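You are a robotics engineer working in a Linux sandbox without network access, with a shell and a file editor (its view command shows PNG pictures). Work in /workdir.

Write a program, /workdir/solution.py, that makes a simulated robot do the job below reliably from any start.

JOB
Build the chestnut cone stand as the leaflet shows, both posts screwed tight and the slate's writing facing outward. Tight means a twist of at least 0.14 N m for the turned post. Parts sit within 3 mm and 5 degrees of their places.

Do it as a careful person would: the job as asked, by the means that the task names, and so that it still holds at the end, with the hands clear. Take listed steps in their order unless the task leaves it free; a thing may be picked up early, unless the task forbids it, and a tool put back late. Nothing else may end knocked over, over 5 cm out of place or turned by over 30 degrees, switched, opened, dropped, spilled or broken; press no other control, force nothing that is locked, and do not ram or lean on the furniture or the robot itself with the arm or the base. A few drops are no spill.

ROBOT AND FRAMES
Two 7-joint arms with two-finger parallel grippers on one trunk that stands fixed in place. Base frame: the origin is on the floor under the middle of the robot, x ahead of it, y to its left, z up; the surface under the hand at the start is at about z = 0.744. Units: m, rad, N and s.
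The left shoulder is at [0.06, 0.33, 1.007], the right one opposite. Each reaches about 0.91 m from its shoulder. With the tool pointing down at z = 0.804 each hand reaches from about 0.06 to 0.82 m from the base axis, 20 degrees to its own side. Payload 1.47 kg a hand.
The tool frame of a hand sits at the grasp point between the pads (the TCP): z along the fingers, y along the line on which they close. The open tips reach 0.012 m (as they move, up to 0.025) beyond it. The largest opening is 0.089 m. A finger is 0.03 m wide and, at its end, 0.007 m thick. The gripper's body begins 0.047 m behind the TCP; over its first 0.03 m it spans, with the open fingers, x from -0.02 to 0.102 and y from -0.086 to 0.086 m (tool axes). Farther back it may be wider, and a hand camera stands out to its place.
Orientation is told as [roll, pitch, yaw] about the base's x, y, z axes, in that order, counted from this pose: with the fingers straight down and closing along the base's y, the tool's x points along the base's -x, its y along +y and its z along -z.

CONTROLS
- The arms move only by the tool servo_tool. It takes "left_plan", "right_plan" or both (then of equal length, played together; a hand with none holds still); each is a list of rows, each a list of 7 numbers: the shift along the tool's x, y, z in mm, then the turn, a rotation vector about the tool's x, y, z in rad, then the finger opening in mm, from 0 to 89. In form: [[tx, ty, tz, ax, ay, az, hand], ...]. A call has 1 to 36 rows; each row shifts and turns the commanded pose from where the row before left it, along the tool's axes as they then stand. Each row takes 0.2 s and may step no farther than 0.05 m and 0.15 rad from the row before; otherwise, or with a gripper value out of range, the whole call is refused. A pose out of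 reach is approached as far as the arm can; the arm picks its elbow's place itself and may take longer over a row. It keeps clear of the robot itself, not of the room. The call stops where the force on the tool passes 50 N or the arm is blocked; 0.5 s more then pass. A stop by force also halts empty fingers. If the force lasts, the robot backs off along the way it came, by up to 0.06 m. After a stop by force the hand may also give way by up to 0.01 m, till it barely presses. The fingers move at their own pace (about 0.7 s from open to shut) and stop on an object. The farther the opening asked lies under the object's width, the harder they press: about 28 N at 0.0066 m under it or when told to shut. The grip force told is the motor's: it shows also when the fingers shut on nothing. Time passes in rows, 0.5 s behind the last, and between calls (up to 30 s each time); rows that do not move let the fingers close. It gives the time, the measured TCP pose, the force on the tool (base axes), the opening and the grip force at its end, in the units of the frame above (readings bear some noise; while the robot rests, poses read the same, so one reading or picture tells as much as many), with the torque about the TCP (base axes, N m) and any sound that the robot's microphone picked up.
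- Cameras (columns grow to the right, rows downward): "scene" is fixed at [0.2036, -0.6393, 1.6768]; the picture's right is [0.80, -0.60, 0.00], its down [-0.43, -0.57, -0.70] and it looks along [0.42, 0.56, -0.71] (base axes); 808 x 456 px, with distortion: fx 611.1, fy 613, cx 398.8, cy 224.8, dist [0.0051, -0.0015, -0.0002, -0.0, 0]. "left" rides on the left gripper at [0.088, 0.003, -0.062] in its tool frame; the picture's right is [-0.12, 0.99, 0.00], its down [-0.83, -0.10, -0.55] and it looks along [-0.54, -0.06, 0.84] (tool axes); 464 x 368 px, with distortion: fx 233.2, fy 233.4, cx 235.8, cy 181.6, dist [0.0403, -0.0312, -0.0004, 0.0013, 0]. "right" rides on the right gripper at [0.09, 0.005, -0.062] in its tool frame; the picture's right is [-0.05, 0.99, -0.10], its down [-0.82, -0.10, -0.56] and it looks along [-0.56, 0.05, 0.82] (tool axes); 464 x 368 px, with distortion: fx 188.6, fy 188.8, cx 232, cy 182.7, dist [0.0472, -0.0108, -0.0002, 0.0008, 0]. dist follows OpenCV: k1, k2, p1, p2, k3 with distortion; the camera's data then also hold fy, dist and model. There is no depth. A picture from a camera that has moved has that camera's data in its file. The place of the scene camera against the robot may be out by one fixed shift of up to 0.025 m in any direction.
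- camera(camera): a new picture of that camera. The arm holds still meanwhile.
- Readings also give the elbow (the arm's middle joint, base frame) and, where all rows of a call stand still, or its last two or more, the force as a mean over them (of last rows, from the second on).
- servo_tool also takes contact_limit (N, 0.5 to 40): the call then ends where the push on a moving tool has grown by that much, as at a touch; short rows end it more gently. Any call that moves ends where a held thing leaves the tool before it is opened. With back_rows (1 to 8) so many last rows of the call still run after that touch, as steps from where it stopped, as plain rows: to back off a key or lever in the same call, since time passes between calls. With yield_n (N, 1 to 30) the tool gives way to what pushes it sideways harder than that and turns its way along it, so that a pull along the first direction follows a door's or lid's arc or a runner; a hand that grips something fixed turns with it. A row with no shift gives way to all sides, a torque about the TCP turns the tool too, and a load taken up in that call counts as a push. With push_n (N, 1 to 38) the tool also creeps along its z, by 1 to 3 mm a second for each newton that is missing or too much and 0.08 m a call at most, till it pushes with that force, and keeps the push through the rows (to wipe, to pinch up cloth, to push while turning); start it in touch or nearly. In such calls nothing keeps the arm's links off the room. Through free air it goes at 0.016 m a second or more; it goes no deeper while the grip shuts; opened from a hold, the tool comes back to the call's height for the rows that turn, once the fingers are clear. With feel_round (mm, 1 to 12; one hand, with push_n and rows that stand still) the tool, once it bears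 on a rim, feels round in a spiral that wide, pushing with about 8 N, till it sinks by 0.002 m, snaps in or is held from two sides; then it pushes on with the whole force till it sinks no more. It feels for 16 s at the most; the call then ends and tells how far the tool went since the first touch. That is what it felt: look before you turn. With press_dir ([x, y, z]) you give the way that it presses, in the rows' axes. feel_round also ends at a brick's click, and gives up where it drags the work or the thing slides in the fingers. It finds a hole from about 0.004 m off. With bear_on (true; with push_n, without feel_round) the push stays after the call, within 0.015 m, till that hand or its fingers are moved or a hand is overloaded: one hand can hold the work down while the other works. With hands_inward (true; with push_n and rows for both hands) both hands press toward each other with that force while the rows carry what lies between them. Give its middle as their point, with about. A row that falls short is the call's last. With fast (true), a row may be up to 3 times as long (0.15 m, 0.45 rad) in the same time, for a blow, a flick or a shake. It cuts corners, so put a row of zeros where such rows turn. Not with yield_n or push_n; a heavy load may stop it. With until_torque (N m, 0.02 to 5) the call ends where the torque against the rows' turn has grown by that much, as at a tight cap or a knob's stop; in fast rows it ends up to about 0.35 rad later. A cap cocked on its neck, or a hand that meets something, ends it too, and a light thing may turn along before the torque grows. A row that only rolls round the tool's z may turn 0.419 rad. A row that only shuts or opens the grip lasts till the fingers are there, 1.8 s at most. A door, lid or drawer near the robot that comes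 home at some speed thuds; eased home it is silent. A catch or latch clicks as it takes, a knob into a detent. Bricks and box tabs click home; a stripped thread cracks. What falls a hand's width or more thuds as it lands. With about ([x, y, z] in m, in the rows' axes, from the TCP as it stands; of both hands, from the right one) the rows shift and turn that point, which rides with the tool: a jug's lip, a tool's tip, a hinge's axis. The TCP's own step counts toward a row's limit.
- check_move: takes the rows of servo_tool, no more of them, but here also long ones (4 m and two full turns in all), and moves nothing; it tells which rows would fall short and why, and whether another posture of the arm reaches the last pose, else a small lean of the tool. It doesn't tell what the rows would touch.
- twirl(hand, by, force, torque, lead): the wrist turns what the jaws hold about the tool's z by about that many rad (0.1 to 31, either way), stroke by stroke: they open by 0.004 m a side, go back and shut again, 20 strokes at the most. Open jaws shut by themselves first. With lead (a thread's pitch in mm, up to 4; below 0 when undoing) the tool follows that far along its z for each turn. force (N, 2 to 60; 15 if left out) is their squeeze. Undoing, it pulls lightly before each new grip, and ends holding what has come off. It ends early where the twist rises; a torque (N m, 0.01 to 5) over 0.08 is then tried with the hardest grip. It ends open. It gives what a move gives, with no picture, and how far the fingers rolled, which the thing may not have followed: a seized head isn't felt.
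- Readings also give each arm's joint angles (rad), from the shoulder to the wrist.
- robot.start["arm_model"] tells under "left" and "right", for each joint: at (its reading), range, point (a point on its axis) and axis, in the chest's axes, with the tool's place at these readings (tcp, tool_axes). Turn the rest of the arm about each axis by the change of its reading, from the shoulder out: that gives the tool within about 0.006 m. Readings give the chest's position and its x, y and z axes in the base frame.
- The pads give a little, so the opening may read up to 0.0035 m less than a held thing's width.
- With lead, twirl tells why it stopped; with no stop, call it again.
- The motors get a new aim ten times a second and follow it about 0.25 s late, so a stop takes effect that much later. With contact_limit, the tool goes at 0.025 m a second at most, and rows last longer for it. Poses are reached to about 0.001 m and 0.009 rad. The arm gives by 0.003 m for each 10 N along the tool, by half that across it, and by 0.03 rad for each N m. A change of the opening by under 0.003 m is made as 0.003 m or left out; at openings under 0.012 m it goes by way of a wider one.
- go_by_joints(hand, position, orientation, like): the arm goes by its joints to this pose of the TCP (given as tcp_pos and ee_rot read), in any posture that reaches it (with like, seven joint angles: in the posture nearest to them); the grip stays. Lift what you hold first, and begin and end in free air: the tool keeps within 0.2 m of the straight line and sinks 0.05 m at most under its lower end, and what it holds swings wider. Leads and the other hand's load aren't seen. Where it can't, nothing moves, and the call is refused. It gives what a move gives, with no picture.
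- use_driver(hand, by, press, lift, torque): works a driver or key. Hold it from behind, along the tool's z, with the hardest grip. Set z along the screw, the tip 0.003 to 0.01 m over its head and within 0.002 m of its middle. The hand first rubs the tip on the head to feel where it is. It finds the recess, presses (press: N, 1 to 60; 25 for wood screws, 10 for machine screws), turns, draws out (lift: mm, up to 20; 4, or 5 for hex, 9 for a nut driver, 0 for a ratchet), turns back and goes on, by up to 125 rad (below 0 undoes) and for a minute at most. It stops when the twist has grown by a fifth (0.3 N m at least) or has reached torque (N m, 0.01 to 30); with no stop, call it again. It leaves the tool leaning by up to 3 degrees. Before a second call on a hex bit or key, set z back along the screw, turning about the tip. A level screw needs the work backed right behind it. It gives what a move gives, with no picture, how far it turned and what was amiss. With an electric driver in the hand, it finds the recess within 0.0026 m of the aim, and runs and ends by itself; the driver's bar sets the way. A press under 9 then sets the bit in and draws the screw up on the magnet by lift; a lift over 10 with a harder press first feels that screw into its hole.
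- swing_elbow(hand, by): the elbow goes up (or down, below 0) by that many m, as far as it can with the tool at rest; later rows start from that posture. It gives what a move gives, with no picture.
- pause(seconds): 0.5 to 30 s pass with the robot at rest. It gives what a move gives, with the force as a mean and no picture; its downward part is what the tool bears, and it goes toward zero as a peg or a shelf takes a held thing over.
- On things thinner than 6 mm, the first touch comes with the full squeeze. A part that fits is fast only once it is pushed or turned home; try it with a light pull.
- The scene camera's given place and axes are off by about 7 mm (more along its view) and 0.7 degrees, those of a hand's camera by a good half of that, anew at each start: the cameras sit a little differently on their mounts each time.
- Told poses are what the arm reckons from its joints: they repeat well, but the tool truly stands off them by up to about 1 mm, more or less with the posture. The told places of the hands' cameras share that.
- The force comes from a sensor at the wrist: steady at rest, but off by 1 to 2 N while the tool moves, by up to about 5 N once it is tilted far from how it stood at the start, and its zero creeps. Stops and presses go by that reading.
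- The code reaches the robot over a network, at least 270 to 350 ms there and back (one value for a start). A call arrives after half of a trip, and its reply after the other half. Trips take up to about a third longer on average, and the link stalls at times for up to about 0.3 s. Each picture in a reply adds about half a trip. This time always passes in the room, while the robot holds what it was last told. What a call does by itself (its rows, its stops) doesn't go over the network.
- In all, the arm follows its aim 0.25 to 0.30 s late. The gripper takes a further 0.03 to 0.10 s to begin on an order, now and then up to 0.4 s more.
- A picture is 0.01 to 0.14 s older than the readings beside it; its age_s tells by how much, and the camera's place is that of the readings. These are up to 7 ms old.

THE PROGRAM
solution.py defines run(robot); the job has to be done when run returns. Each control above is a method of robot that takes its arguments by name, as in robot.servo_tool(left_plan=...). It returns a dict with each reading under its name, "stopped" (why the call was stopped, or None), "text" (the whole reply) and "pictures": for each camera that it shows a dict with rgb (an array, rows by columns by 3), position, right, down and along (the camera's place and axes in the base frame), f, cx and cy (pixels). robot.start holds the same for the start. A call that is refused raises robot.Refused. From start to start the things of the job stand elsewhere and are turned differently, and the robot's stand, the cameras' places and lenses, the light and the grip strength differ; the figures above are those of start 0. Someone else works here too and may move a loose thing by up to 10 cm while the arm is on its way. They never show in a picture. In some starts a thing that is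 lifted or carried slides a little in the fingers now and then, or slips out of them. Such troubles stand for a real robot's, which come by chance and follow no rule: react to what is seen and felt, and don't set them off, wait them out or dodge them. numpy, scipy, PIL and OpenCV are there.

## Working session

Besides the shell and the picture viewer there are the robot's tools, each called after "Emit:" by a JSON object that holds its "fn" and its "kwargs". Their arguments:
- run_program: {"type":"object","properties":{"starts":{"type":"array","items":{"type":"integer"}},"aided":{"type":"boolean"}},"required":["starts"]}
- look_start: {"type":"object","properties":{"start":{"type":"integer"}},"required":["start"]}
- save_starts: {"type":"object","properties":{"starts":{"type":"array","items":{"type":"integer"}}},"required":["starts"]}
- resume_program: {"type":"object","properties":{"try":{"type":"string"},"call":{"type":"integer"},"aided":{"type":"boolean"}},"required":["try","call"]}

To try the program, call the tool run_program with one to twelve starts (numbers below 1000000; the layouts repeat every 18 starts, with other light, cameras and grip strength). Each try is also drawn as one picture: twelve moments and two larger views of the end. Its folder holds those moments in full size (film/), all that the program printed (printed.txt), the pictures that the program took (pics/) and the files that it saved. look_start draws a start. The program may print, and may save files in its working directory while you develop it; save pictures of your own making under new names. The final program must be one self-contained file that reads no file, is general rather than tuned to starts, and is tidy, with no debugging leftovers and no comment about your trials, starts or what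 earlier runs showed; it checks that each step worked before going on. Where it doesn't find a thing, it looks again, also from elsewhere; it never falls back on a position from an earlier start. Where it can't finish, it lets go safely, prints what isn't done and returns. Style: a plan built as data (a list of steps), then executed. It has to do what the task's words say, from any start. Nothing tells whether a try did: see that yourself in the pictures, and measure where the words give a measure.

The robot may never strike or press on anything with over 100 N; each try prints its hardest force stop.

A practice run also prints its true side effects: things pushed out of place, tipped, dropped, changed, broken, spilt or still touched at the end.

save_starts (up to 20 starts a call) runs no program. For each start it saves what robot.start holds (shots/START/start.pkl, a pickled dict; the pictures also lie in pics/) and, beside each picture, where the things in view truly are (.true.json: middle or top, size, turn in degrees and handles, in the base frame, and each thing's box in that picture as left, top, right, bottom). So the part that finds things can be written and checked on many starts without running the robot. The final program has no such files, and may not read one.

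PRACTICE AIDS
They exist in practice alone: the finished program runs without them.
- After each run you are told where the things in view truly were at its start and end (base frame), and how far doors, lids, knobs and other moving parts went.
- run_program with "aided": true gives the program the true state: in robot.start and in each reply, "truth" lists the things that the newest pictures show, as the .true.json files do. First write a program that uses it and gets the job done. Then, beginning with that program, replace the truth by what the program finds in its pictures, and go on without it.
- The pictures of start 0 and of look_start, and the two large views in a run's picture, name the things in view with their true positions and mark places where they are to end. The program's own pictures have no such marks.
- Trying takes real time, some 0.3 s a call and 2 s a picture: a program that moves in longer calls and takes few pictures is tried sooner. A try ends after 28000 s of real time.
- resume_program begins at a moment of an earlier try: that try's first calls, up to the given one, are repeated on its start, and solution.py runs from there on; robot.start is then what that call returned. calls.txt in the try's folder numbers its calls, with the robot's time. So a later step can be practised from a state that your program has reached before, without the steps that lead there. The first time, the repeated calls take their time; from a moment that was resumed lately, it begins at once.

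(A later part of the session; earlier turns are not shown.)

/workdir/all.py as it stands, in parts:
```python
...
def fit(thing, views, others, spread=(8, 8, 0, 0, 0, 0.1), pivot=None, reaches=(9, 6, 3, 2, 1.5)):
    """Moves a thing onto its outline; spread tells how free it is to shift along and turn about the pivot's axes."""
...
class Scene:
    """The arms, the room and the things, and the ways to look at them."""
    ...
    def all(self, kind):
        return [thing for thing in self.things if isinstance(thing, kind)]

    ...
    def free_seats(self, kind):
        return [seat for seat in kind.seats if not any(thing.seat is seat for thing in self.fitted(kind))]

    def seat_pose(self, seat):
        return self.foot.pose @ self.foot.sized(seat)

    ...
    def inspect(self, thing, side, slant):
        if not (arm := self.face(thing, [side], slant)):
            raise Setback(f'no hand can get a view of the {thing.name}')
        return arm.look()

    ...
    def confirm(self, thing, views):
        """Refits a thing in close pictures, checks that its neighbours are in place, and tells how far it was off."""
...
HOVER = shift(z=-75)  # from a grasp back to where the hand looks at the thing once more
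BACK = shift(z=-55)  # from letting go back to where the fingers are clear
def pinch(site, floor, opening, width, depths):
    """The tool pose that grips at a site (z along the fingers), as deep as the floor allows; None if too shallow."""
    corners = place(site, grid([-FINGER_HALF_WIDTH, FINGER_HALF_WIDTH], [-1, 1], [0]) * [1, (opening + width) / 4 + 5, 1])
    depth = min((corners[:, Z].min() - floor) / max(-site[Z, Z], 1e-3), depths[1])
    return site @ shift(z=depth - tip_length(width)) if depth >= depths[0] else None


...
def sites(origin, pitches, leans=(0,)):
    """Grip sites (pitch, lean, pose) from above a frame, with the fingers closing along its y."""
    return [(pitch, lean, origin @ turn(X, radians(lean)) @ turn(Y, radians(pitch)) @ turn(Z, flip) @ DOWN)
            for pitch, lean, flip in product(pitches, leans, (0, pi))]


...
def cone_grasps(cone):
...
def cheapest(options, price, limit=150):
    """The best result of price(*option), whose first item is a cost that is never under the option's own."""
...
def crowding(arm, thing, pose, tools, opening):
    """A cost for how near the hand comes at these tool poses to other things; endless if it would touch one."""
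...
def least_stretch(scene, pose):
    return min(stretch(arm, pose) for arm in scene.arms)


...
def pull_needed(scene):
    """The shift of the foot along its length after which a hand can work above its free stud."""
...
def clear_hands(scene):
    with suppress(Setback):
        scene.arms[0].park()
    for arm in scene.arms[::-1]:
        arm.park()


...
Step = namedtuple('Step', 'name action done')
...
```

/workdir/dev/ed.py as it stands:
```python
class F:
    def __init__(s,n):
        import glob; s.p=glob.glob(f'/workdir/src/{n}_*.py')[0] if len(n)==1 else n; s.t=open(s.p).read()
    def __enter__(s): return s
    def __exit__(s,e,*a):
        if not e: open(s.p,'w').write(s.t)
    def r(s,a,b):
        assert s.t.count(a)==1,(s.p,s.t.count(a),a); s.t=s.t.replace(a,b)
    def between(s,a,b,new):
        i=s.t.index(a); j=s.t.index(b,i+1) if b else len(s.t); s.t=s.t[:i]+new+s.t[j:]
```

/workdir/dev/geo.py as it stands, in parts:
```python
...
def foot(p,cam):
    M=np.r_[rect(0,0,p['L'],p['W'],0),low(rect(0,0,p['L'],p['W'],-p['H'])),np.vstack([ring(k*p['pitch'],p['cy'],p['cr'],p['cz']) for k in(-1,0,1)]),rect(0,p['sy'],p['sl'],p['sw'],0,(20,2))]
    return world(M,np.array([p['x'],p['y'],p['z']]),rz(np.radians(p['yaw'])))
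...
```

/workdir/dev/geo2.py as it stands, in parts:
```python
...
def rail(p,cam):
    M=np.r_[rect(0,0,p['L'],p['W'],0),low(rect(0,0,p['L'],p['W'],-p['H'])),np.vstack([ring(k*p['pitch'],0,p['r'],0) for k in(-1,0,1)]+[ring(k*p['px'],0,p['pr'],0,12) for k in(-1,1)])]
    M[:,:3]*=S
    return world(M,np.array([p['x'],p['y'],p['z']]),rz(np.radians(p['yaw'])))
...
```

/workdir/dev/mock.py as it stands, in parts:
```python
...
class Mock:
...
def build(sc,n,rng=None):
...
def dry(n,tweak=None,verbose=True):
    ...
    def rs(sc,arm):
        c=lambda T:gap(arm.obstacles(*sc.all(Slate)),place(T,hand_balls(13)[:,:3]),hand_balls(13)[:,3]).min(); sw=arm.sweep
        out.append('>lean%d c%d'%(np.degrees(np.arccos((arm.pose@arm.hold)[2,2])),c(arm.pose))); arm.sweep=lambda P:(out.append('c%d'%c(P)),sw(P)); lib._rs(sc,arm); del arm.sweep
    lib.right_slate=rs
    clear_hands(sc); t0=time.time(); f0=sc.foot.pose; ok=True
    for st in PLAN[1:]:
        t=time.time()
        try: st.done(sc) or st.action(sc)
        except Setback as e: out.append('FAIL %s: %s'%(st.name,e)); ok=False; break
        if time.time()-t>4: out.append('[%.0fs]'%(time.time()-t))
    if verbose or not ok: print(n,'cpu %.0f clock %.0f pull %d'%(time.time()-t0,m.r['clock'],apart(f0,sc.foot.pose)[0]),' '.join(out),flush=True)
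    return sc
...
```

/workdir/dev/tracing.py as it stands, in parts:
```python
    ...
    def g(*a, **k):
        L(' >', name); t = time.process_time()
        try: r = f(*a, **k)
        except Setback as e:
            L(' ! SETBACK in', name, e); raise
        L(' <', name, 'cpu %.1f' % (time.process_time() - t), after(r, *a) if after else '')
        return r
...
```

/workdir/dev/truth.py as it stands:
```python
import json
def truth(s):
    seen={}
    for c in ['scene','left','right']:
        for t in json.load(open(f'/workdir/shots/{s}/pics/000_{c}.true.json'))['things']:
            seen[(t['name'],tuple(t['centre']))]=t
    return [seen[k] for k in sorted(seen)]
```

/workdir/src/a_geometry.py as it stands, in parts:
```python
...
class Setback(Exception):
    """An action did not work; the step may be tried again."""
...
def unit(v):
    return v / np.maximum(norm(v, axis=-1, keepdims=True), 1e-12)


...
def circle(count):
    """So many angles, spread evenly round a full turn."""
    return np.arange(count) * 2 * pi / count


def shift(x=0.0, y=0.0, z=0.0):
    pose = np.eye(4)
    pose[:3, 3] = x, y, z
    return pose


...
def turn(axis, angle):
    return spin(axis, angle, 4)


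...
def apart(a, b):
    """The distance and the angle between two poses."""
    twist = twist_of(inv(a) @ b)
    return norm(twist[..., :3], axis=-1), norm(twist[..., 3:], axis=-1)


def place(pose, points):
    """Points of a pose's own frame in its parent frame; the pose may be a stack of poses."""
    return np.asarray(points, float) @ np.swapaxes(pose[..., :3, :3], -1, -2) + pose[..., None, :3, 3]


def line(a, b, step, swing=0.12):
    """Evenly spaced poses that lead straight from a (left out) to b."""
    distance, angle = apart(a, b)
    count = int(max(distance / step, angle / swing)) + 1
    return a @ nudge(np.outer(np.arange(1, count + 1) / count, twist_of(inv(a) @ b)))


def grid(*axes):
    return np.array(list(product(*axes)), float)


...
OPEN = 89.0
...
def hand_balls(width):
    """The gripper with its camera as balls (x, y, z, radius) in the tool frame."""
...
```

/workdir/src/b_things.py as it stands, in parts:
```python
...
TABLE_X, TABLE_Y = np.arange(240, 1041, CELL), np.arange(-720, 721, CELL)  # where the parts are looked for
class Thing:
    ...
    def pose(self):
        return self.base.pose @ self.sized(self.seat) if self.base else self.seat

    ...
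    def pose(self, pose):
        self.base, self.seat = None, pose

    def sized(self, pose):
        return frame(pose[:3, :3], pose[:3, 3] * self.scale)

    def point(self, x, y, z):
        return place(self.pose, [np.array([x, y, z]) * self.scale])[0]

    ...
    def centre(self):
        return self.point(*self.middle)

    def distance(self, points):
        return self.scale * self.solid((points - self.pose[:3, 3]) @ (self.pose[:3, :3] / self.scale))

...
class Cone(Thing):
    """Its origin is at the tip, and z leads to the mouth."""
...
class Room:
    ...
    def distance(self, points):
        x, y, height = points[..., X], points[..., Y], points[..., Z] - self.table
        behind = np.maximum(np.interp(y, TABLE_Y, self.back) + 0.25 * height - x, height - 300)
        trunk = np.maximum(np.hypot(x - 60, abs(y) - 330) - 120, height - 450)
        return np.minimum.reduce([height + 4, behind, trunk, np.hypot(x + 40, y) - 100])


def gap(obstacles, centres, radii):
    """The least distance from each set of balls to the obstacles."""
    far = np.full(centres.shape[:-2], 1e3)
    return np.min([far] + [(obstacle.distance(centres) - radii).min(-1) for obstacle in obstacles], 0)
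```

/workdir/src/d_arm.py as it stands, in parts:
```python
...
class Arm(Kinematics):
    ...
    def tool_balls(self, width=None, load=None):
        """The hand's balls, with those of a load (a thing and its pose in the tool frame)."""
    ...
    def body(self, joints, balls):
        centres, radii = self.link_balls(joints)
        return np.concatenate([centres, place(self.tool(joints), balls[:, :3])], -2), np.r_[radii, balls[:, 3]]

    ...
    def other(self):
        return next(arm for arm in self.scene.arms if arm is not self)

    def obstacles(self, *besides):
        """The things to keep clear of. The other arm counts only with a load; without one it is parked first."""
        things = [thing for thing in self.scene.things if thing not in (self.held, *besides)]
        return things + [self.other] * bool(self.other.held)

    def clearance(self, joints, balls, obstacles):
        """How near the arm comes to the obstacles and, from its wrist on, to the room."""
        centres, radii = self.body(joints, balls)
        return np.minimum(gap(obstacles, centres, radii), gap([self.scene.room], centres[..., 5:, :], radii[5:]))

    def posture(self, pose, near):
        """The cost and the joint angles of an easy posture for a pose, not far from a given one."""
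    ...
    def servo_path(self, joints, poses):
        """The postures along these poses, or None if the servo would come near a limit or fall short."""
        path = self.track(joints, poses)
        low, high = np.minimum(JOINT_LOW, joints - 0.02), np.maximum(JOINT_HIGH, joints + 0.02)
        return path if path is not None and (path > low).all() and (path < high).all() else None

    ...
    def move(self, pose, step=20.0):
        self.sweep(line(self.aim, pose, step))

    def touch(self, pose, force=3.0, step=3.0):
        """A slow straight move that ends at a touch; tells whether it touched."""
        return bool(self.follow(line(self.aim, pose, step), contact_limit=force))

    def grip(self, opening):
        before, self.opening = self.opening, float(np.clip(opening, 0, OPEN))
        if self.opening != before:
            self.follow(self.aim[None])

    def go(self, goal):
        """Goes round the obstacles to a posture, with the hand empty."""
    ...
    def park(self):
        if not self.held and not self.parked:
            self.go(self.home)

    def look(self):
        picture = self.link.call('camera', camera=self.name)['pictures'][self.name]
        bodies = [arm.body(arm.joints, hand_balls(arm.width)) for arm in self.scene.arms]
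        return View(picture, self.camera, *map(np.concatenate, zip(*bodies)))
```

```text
4 cpu 34 clock 707 pull 59 R:po(t30) >t60 c31 L:po(t0) {230/60/107} L:po(t0) R:po(t0) >t0 c67 R:po(t30) >t59 c71 R:po(t0) {229/60/-42} [10s] R:ra(t14) {229/60/-103} >t15 c55 d48 R:co(t0) {229/60/-103} >t79 c11 [7s] L:co(t9) {229/60/76} >t89 c0 [8s] L:co(t9) {299/45/167} >t90 c9 L:sl(t0) {300/17/167} >lean14 c6 c-5 c-1
5 cpu 27 clock 762 pull 40 R:po(t30) >t59 c31 L:po(t0) {230/60/2} L:po(t0) R:po(t39) >t39 c44 L:po(t30) >t59 c9 L:po(t0) {229/60/-27} L:ra(t31) >t31 c50 d47 L:ra(t15) {229/45/-87} >t14 c55 d48 L:co(t0) {230/60/-87} >t79 c11 [5s] L:co(t0) {230/45/-86} >t79 c11 R:co(t9) {230/60/123} >t89 c7 [6s] L:sl(t0) {299/60/-86} >lean14 c7 c-5 c-1 [5s]
6 cpu 14 clock 575 pull 0 R:po(t30) >t59 c39 R:po(t0) {229/60/8} R:po(t20) >t69 c5 L:po(t0) {230/60/-112} R:ra(t0) {229/60/97} >t0 c54 d49 L:co(t0) {229/60/98} >t79 c1 L:co(t9) {230/60/-112} >t89 c11 L:co(t9) {229/45/-111} >t89 c3 [5s] R:sl(t5) {299/31/8} >lean14 c8 c7 c13
7 cpu 18 clock 613 pull 0 R:po(t30) >t59 c32 L:po(t0) {230/60/17} L:po(t40) >t49 c67 R:po(t0) {230/60/168} L:ra(t32) >t31 c12 d64 L:ra(t15) {230/60/-102} >t15 c57 d48 L:co(t0) {300/45/-12} >t79 c12 [5s] L:co(t0) {230/45/-12} >t79 c10 L:co(t0) {230/60/-102} >t79 c3 R:sl(t18) {230/60/-101} >lean14 c8 c-3 c0 [6s]
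8 cpu 22 clock 565 pull 0 R:po(t40) >t50 c9 R:po(t0) {230/60/-160} L:po(t40) >t49 c15 R:po(t0) {229/60/-130} L:ra(t8) {229/60/110} >t7 c55 d49 L:co(t0) {229/60/80} >t79 c0 R:co(t0) {229/60/-100} >t80 c0 [5s] L:co(t19) {229/60/79} >t79 c0 [9s] L:sl(t0) {300/17/170} >lean14 c8 c-3 c0
9 cpu 16 clock 588 pull 0 R:po(t40) >t50 c43 R:po(t0) {300/60/-78} R:po(t30) >t59 c33 R:po(t0) {230/60/-78} R:ra(t23) >t23 c62 d47 R:ra(t14) {230/60/-78} >t14 c58 d48 L:co(t0) {230/60/102} >t79 c0 L:co(t0) {230/60/102} >t79 c0 R:co(t19) {230/60/-77} >t79 c3 [5s] L:sl(t0) {299/17/162} >lean14 c9 c-2 c1
10 cpu 13 clock 657 pull 59 R:po(t30) >t59 c34 L:po(t0) {229/60/-49} L:po(t0) R:po(t20) >t69 c61 R:po(t0) {229/60/130} R:ra(t31) >t31 c66 d65 R:ra(t15) {229/60/100} >t14 c61 d48 L:co(t0) {229/60/-79} >t79 c1 L:co(t0) {300/45/-50} >t79 c1 L:co(t9) {299/60/-20} >t89 c2 FAIL set in the third cone: the left hand did not get through: it fell short
11 cpu 16 clock 652 pull 230 R:po(t30) >t59 c33 R:po(t0) {230/60/-177} R:po(t0) L:po(t30) >t59 c32 R:po(t0) {230/60/-177} R:ra(t31) >t32 c31 d78 R:ra(t7) {300/60/-87} >t7 c58 d48 [7s] L:co(t9) >t9 c99 L:co(t0) >t0 c53 L:co(t0) >t0 c53 FAIL set in the first cone: no cone can be brought to the rail
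12 cpu 13 clock 545 pull 0 R:po(t30) >t60 c45 R:po(t0) {299/60/-58} R:po(t30) >t59 c55 R:po(t0) {229/60/-58} R:ra(t15) {229/60/-89} >t14 c60 d48 L:co(t0) {229/60/90} >t79 c1 L:co(t0) {230/60/91} >t79 c1 L:co(t0) {229/60/91} >t79 c1 R:sl(t0) {229/60/-88} >lean14 c10 c-1 c2
13 cpu 24 clock 706 pull 30 R:po(t20) >t70 c27 L:po(t0) {230/60/-126} R:po(t0) R:po(t20) >t69 c50 L:po(t0) {229/60/-126} L:ra(t24) >t24 c16 d32 L:ra(t15) {229/60/-96} >t14 c53 d48 L:co(t0) {229/60/-96} >t79 c10 [7s] L:co(t0) {300/45/-97} >t79 c10 [8s] L:co(t0) {229/60/-96} >t79 c3 R:sl(t11) {299/31/22} >lean14 c5 c-6 c-2
14 cpu 22 clock 714 pull 60 R:po(t30) >t60 c32 L:po(t0) {230/60/-70} L:po(t0) R:po(t30) >t60 c57 R:po(t0) {229/60/110} R:ra(t31) >t31 c8 d80 R:ra(t14) {229/60/79} >t15 c60 d48 L:co(t0) {230/60/-100} >t79 c1 L:co(t0) {229/60/-99} >t79 c1 L:co(t0) {230/60/-100} >t79 c1 R:sl(t14) {300/31/139} >lean15 c11 c1 c5 [8s]
15 cpu 36 clock 705 pull 45 R:po(t30) >t60 c32 L:po(t0) {230/60/-21} L:po(t0) R:po(t30) >t59 c50 R:po(t0) {230/60/-170} [4s] R:ra(t24) >t24 c21 d47 R:ra(t15) {229/60/98} >t14 c56 d48 L:co(t0) {230/60/-80} >t79 c0 [6s] L:co(t0) {229/60/-81} >t79 c0 [7s] L:co(t9) {230/60/-81} >t89 c0 R:sl(t17) {NOWATCH} >lean14 c7 c-4 c0 [8s]
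16 cpu 14 clock 591 pull 0 R:po(t40) >t49 c37 R:po(t0) {230/60/-62} R:po(t10) >t79 c54 R:po(t0) {230/60/-63} R:ra(t31) >t31 c19 d64 R:ra(t15) {229/60/-92} >t15 c59 d48 L:co(t0) {230/60/87} >t79 c0 L:co(t9) {230/45/117} >t89 c1 R:co(t34) {230/60/-92} >t79 c5 L:sl(t0) {300/31/146} >lean14 c10 c-1 c1
17 cpu 40 clock 737 pull 19 R:po(t30) >t60 c55 R:po(t0) {230/60/-142} R:po(t0) R:po(t40) >t50 c43 R:po(t0) {230/60/-142} R:ra(t24) >t23 c99 d32 R:ra(t14) {299/60/-82} >t15 c56 d48 L:co(t0) {230/60/-82} >t79 c0 [9s] L:co(t9) {229/45/67} >t89 c0 [10s] L:co(t0) {229/60/68} >t79 c11 R:sl(t23) {230/60/-82} >lean14 c7 c-1 c1 [10s]
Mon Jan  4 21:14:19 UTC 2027
```

```bash
cd /workdir/dev; python3 - <<'EOF'
from ed import F
with F('f') as f:
    f.r("(144, 132, 116, 100)","(140, 130, 116, 100)"); f.r("abs(height - 132) / 40","(140 - height) / 40")
with F('g') as f:
    f.between("    top = scene.seat_pose(shift(0, -40, 72))","    inward = scene",'''    tops = scene.seat_pose(shift(0, -40, 72)) @ turn(X, radians(range(12, 27, 2))) @ shift(0, *-tips[1:]) @ inv(arm.hold)
    balls = hand_balls(13)
    top = tops[np.minimum(gap(arm.obstacles(slate), place(tops, balls[:, :3]), balls[:, 3]), 7).argmax()]
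''')
EOF
cat >> mock.py <<'EOF'
EOF
cat > top.py <<'EOF'
from lib import *
def topview(sc,k=0.6):
    X_,Y_=np.meshgrid(np.arange(1000,0,-1/k),np.arange(700,-700,-1/k),indexing='ij'); im=np.full(X_.shape+(3,),235,np.uint8)
    for t in sc.things:
        d=t.distance(np.stack([X_,Y_,0*X_+t.centre[2]-2],-1)); im[d<0]=dict(foot=(170,170,170),rail=(60,150,220),cone=(60,60,200),post=(30,70,120),slate=(0,0,0)).get(t.name,(90,160,90))
    P=lambda p:(int((700-p[1])*k),int((1000-p[0])*k))
    cv2.line(im,P(sc.foot.point(-67,-40,24)),P(sc.foot.point(67,-40,24)),(0,0,0),2)
    for a in sc.arms:
        cv2.circle(im,P(a.shoulder),int(700*k),(255,0,0),1); cv2.circle(im,P(a.shoulder),int(60*k),(255,0,0),-1)
        for c,r in zip(*a.body(a.joints,a.tool_balls())): cv2.circle(im,P(c),int(r*k),(200,0,200),1)
    return im
EOF
cat > t5.py <<'EOF'
from mock import *
from top import topview
import mock
ims=[]
for n in map(int,sys.argv[1:]):
    sc=dry(n); ims.append(topview(sc,.45)); print([(a.joints,a.shunned) for a in sc.arms])
cv2.imwrite('/tmp/m.jpg',np.hstack(ims))
EOF
sed -i "s/except Setback as e: out.append('FAIL %s: %s'%(st.name,e))/except Setback as e: out.append('FAIL %s: %s %s'%(st.name,e,[f.name for f in traceback.extract_tb(e.__traceback__)][1:]))/" mock.py; OMP_NUM_THREADS=1 python3 t5.py 3 10 11 | sed -e 's/ w[0-9]* g[-0-9,]*)/)/g' -e 's/ z[-0-9]*//g'
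```

```text
3 cpu 13 clock 552 pull 0 R:po(t30) >t60 c39 R:po(t0) {230/60/167} R:po(t30) >t59 c52 R:po(t0) {230/60/-71} R:ra(t15) {300/60/-102} >t14 c53 d48 R:co(t0) {230/60/-102} >t79 c6 L:co(t0) {230/60/77} >t80 c4 L:co(t0) {230/60/77} >t79 c9 L:sl(t0) {299/31/-11} >lean14 c6 c4 c9 [5s]
[(array([-0.75, -0.35,  0.  ,  1.95,  0.  ,  1.35,  0.  ]), []), (array([-0.75, -0.35,  0.  ,  1.95,  0.  ,  1.35,  0.  ]), [])]
10 cpu 10 clock 661 pull 59 R:po(t30) >t59 c34 L:po(t0) {229/60/-49} L:po(t0) R:po(t20) >t69 c61 R:po(t0) {229/60/130} R:ra(t31) >t31 c66 d65 R:ra(t15) {229/60/100} >t14 c61 d48 L:co(t9) {230/60/-79} >t89 c11 L:co(t9) {299/45/-49} >t89 c11 L:co(t9) {299/45/-50} >t89 c11 FAIL set in the third cone: the left hand did not get through: it fell short ['fit_cone', 'lg', 'let_go', 'move', 'sweep']
[(array([ 1.38,  1.19, -0.53,  1.09, -0.59,  2.1 ,  2.25]), [array([ 1.38,  1.19, -0.53,  1.09, -0.59,  2.1 ,  2.25])]), (array([-0.08,  0.59,  0.1 ,  1.41,  0.82,  1.85, -2.37]), [])]
11 cpu 15 clock 655 pull 230 R:po(t30) >t59 c33 R:po(t0) {230/60/-177} R:po(t0) L:po(t30) >t59 c32 R:po(t0) {230/60/-177} R:ra(t31) >t32 c31 d78 R:ra(t7) {300/60/-87} >t7 c58 d48 [6s] L:co(t13) >t13 c99 L:co(t9) >t9 c42 L:co(t0) >t0 c50 FAIL set in the first cone: no cone can be brought to the rail ['fit_cone']
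[(array([-0.09,  0.43,  0.54,  2.  , -0.31,  0.78, -2.51]), []), (array([-0.75, -0.35,  0.  ,  1.95,  0.  ,  1.35,  0.  ]), [])]
```

View /tmp/m.jpg

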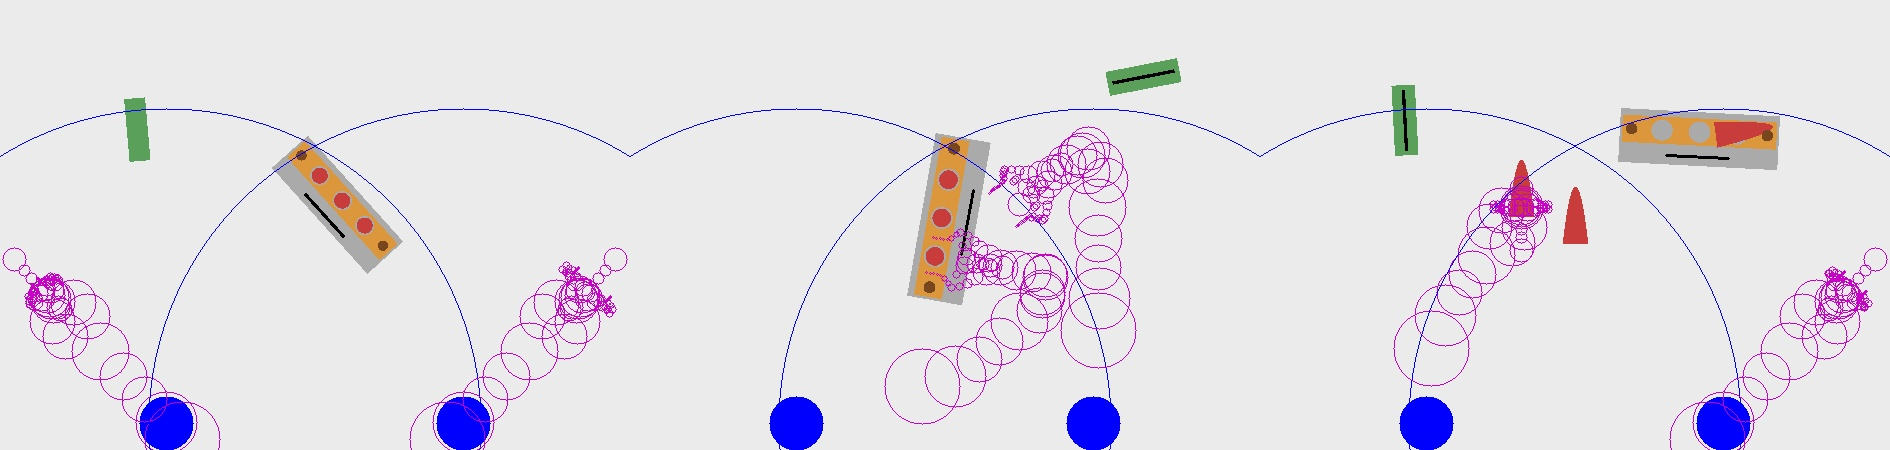

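```bash
cd /workdir/dev; cat > t6.py <<'EOF'
from mock import *
from top import topview
ims=[]
for n in range(18):
    m=Mock(n); m.w={}; sc=Scene(m); build(sc,n); clear_hands(sc); im=topview(sc,.28); cv2.putText(im,str(n),(5,20),0,.7,(0,0,255),2); ims.append(im[:220,30:-30])
cv2.imwrite('/tmp/layouts.jpg',np.vstack([np.hstack(ims[i:i+6]) for i in range(0,18,6)]))
for n in (11,29): print([(t['name'][:6],t['centre'][:2],t['yaw']) for t in truth(n)])
EOF
python3 t6.py
```

```text
[('holed ', [0.818, -0.08], -95.0), ('marble', [0.704, -0.045], -93.0), ('paper ', [0.705, 0.219], 78.0), ('paper ', [0.711, 0.307], 87.0), ('paper ', [0.713, -0.395], -172.0), ('price ', [0.734, 0.379], 3.0), ('turned', [0.523, -0.128], 133.0), ('turned', [0.608, 0.046], 79.0)]
[('holed ', [0.818, -0.08], -95.0), ('marble', [0.704, -0.045], -93.0), ('paper ', [0.705, 0.219], 78.0), ('paper ', [0.711, 0.307], 87.0), ('paper ', [0.713, -0.395], -172.0), ('price ', [0.734, 0.379], 3.0), ('turned', [0.523, -0.128], 133.0), ('turned', [0.608, 0.046], 79.0)]
```

View /tmp/layouts.jpg

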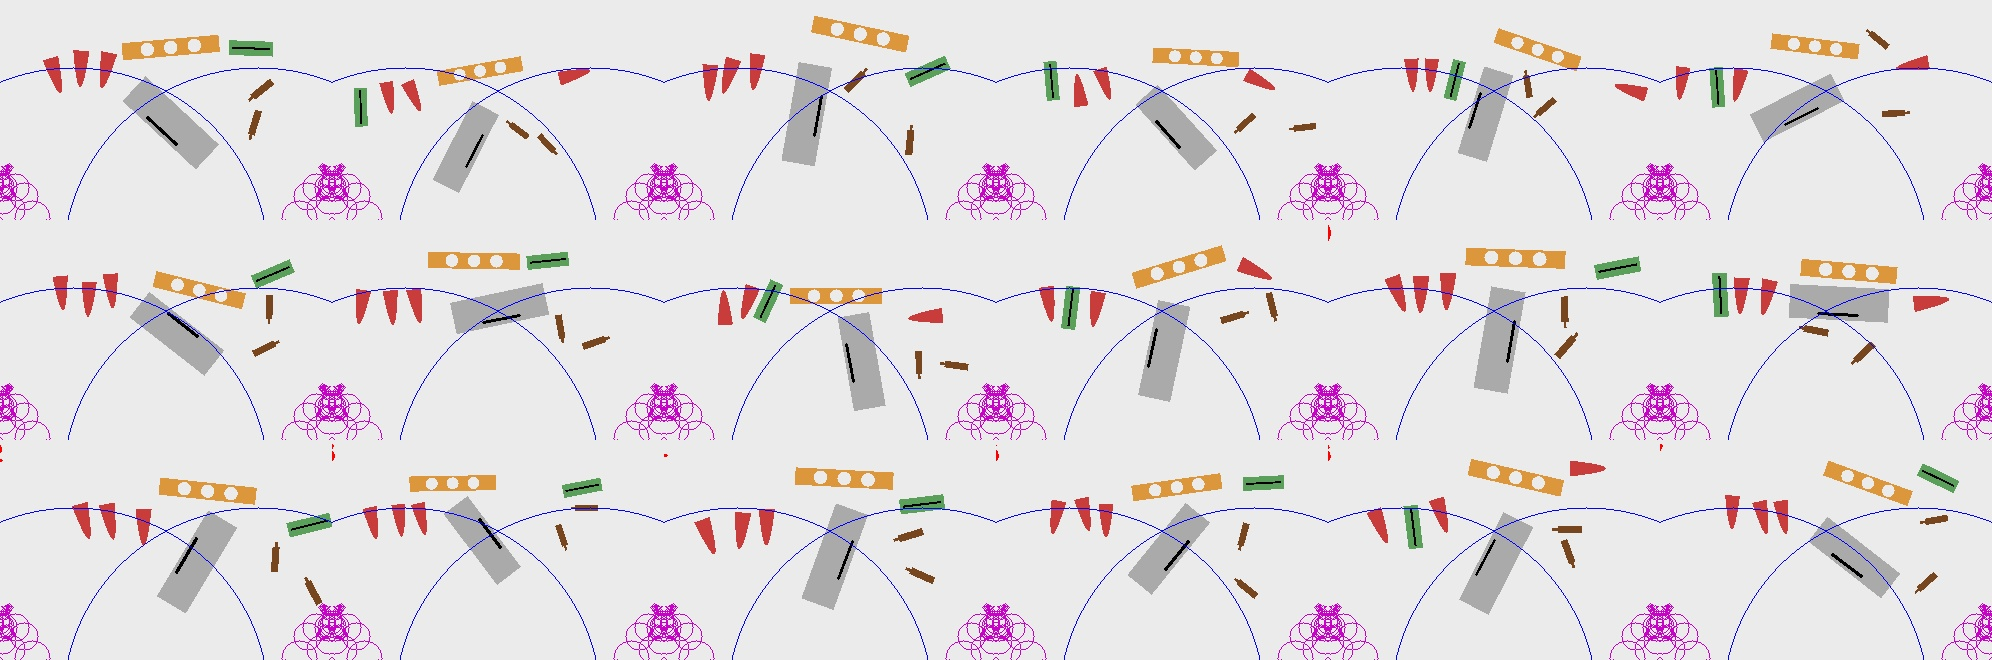

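```bash
cd /workdir/dev; python3 - <<'EOF'
from ed import F
with F('g') as f:
    f.between("def pull_needed","def rail_targets",'''def slides_freely(scene, thing, poses, length, width):
    """Whether a flat thing can be slid through these poses without meeting another one or leaving the table."""
    along, across = np.linspace(-length / 2, length / 2, 23), np.linspace(-width / 2, width / 2, 7)
    rims = place(poses, thing.scale * np.vstack([grid(along, across[::6], [10]), grid(along[::22], across, [10])]))
    room = gap([other for other in scene.things if thing not in (other, other.base)] + [scene.room], rims, 0)
    on_table = poses[-1, X, 3] > np.interp(poses[-1, Y, 3], TABLE_Y, scene.room.front) + 100
    return on_table and (room >= np.minimum(room[0] - 1 + np.arange(len(room)), 6)).all()


def plan_push(scene):
    """How to push the foot by one of its sides until a hand can work above each free stud; None if it is to stay."""
    def strain(pose):
        return max([686] + [least_stretch(scene, pose @ foot.sized(stud)) for stud in scene.free_seats(Post)])

    def price(cost, side, way):
        if not slides_freely(scene, foot, line(foot.pose, way @ foot.pose, 5), 340, 115):
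            return None
        for (_, _, site), arm in product(sites(side, (0, -12, 12), (0, -8, -16, -22)), scene.arms):
            tool = pinch(site, scene.room.table + 14 * foot.scale, 0, 0, (-30, 30))
            joints = arm.posture(tool, arm.joints)[1]
            poses = np.concatenate([line(tool, way @ tool, 3), line(way @ tool, way @ tool @ BACK, 10)])
            if joints is not None and crowding(arm, foot, foot.pose, line(tool @ BACK, tool, 8), 0) < np.inf:
                before, after = arm.servo_path(joints, line(tool, tool @ BACK, 20)), arm.servo_path(joints, poses)
                if before is not None and after is not None:
                    if arm.clearance(after, hand_balls(0), arm.obstacles(foot)).min() > 1:
                        return cost, arm, before[-1], tool, way
        return None
    foot, options = scene.foot, []
    if strain(foot.pose) < 698:
        return None
    for (yaw, half), length in product(zip(circle(4), (57.5, 170) * 2), range(5, 130, 5)):
        side = foot.pose @ turn(Z, yaw) @ shift(0, -half * foot.scale - FINGER_ROOM, 24 * foot.scale)
        gain = strain(foot.pose) - strain(shift(*length * side[:3, Y]) @ foot.pose) - length / 15
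        if gain > 3:
            options.append((-gain, side, shift(*(length + FINGER_ROOM - 7) * side[:3, Y])))
    return cheapest(options, price)


def push_foot(scene):
    if not (push := plan_push(scene)):
        return
    _, arm, joints, tool, way = push
    arm.other.park()
    arm.go(joints)
    arm.grip(0)
    if scene.confirm(scene.foot, [arm.look()]) > 4 or arm.touch(tool, force=5) and apart(arm.pose, tool)[0] > 4:
        raise Setback('the fingers did not get behind the foot')
    arm.touch(way @ tool, force=25)
    slack = shift(*-(FINGER_ROOM - 7) * unit(way[:3, 3]))
    scene.foot.pose = slack @ shift(*(arm.pose - tool)[:2, 3]) @ scene.foot.pose
    arm.move(slack @ arm.aim @ HOVER, step=10)
    arm.grip(OPEN)
    views = [arm.look(), scene.inspect(scene.foot, way[:3, 3], 0.3)]
    if fit(scene.foot, views, scene.things, reaches=(16, 12, 9, 6, 3, 2, 1.5))[0] < 0.6:
        raise Setback('the foot did not go where it was pushed')


''')
    f.r("THREAD = 5.0","FINGER_ROOM = 13.0  # from the middle of the shut fingers to a side that they are to push\nTHREAD = 5.0")
    f.between("    rim = rail.scale","    others = [thing","")
    f.between("        margin = np.minimum(gap(others, place(start","        rail.pose = shift(10)",'''        if least_stretch(scene, end) > 785 or not slides_freely(scene, rail, poses, 330, 58):
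            continue
''')
    f.r("    Step('bring the second stud into reach', draw_foot_into_reach, lambda scene: not pull_needed(scene).any()),\n","")
    f.r("    Step('screw in the first post'","    Step('bring the foot into reach', push_foot, lambda scene: scene.things and not plan_push(scene)),\n    Step('screw in the first post'")
EOF
cat > t7.py <<'EOF'
from mock import *
import lib
n=10; m=Mock(n); m.w={}; sc=Scene(m); build(sc,n); clear_hands(sc); sc.foot.pose=shift(-58,10)@sc.foot.pose
a=sc.arms[0]; c=sc.all(Cone)[0]; g=min(cone_grasps(c),key=lambda g:g.cost+a.posture(c.pose@g.pose,a.joints)[0]); q=a.posture(c.pose@g.pose,a.joints)[1]; print(q,g.pose)
for G in (g.pose,g.pose@turn(Z,pi)):
  print('pick',a.posture(c.pose@G,a.joints))
  for yaw in circle(12):
    T=sc.seat_pose(Cone.seats[0])@turn(Z,yaw)@G; print(T[:3,2],T[:3,0],a.posture(T,q))
EOF
python3 t7.py
```

```text
[ 0.03  1.01  0.11  1.14 -0.14  0.83  0.15] [[  0.    -0.     1.    -4.61]
 [ -0.    -1.    -0.     0.  ]
 [  1.    -0.    -0.   151.12]
 [  0.     0.     0.     1.  ]]
pick (np.float64(0.5217178254275626), array([ 0.03,  1.01,  0.11,  1.14, -0.14,  0.83,  0.15]))
[ 0.98 -0.17 -0.  ] [-0. -0.  1.] (np.float64(1.8424835773834296), array([ 0.45,  0.26,  0.63,  2.68, -2.27,  1.53,  2.85]))
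[ 0.94  0.34 -0.  ] [ 0. -0.  1.] (np.float64(1.2439130240809781), array([ 0.38,  0.69,  0.92,  2.28, -1.84,  2.04,  2.67]))
[ 0.64  0.77 -0.  ] [ 0. -0.  1.] (np.float64(0.7593963202397832), array([ 0.94,  0.78,  0.34,  1.74, -1.3 ,  2.04,  2.61]))
[ 0.17  0.98 -0.  ] [ 0. -0.  1.] (np.float64(0.6716614591776655), array([ 1.08,  1.13,  0.03,  1.04, -0.95,  2.3 ,  2.43]))
[-0.34  0.94 -0.  ] [0. 0. 1.] (inf, None)
[-0.77  0.64 -0.  ] [0. 0. 1.] (inf, None)
[-0.98  0.17 -0.  ] [0. 0. 1.] (inf, None)
[-0.94 -0.34 -0.  ] [-0.  0.  1.] (np.float64(0.4447637951661533), array([ 0.21,  1.15,  0.15,  1.02,  0.83,  2.25, -2.37]))
[-0.64 -0.77 -0.  ] [-0.  0.  1.] (np.float64(0.49336022538161717), array([ 0.16,  0.75,  0.01,  1.73,  1.13,  1.88, -2.55]))
[-0.17 -0.98 -0.  ] [-0.  0.  1.] (np.float64(1.07533005676652), array([-0.59,  0.62,  0.78,  2.27,  1.31,  1.22, -2.67]))
[ 0.34 -0.94 -0.  ] [-0. -0.  1.] (np.float64(1.9183196370265563), array([ 0.88,  0.26, -0.59,  2.66,  2.24,  1.52, -2.85]))
[ 0.77 -0.64 -0.  ] [-0. -0.  1.] (np.float64(2.421768073505211), array([-1.15,  1.56,  1.2 ,  2.73,  2.68,  0.91,  1.77]))
pick (np.float64(1.129495448899759), array([-0.28,  1.13,  0.68,  1.11, -0.76,  0.96, -2.73]))
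[ 0.98 -0.17 -0.  ] [-0.  0. -1.] (np.float64(1.130117392328353), array([ 1.13,  0.21, -0.04,  2.66, -2.2 ,  1.4 , -0.21]))
[ 0.94  0.34 -0.  ] [-0. -0. -1.] (np.float64(0.9087524551581703), array([ 0.5 ,  0.61,  0.79,  2.28, -1.78,  1.94, -0.45]))
[ 0.64  0.77 -0.  ] [-0. -0. -1.] (np.float64(0.6191003822969343), array([ 1.14,  0.75,  0.08,  1.75, -1.19,  1.91, -0.57]))
[ 0.17  0.98 -0.  ] [-0. -0. -1.] (np.float64(0.5921980747520139), array([ 1.15,  1.13, -0.1 ,  1.05, -0.87,  2.25, -0.75]))
[-0.34  0.94 -0.  ] [ 0. -0. -1.] (inf, None)
[-0.77  0.64 -0.  ] [ 0. -0. -1.] (inf, None)
[-0.98  0.17 -0.  ] [ 0. -0. -1.] (inf, None)
[-0.94 -0.34 -0.  ] [ 0.  0. -1.] (np.float64(0.3250712940241339), array([0.24, 1.15, 0.08, 1.02, 0.88, 2.28, 0.75]))
[-0.64 -0.77 -0.  ] [ 0.  0. -1.] (np.float64(0.3427714186947055), array([0.01, 0.76, 0.2 , 1.74, 1.05, 1.79, 0.63]))
[-0.17 -0.98 -0.  ] [ 0.  0. -1.] (np.float64(0.6773072042603856), array([-0.41,  0.54,  0.59,  2.26,  1.39,  1.34,  0.45]))
[ 0.34 -0.94 -0.  ] [-0.  0. -1.] (np.float64(0.9062205499981595), array([0.16, 0.22, 0.11, 2.65, 2.17, 1.39, 0.21]))
[ 0.77 -0.64 -0.  ] [-0.  0. -1.] (np.float64(2.4054661797976076), array([-1.14,  1.54,  1.21,  2.73,  2.68,  0.92, -1.35]))
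```

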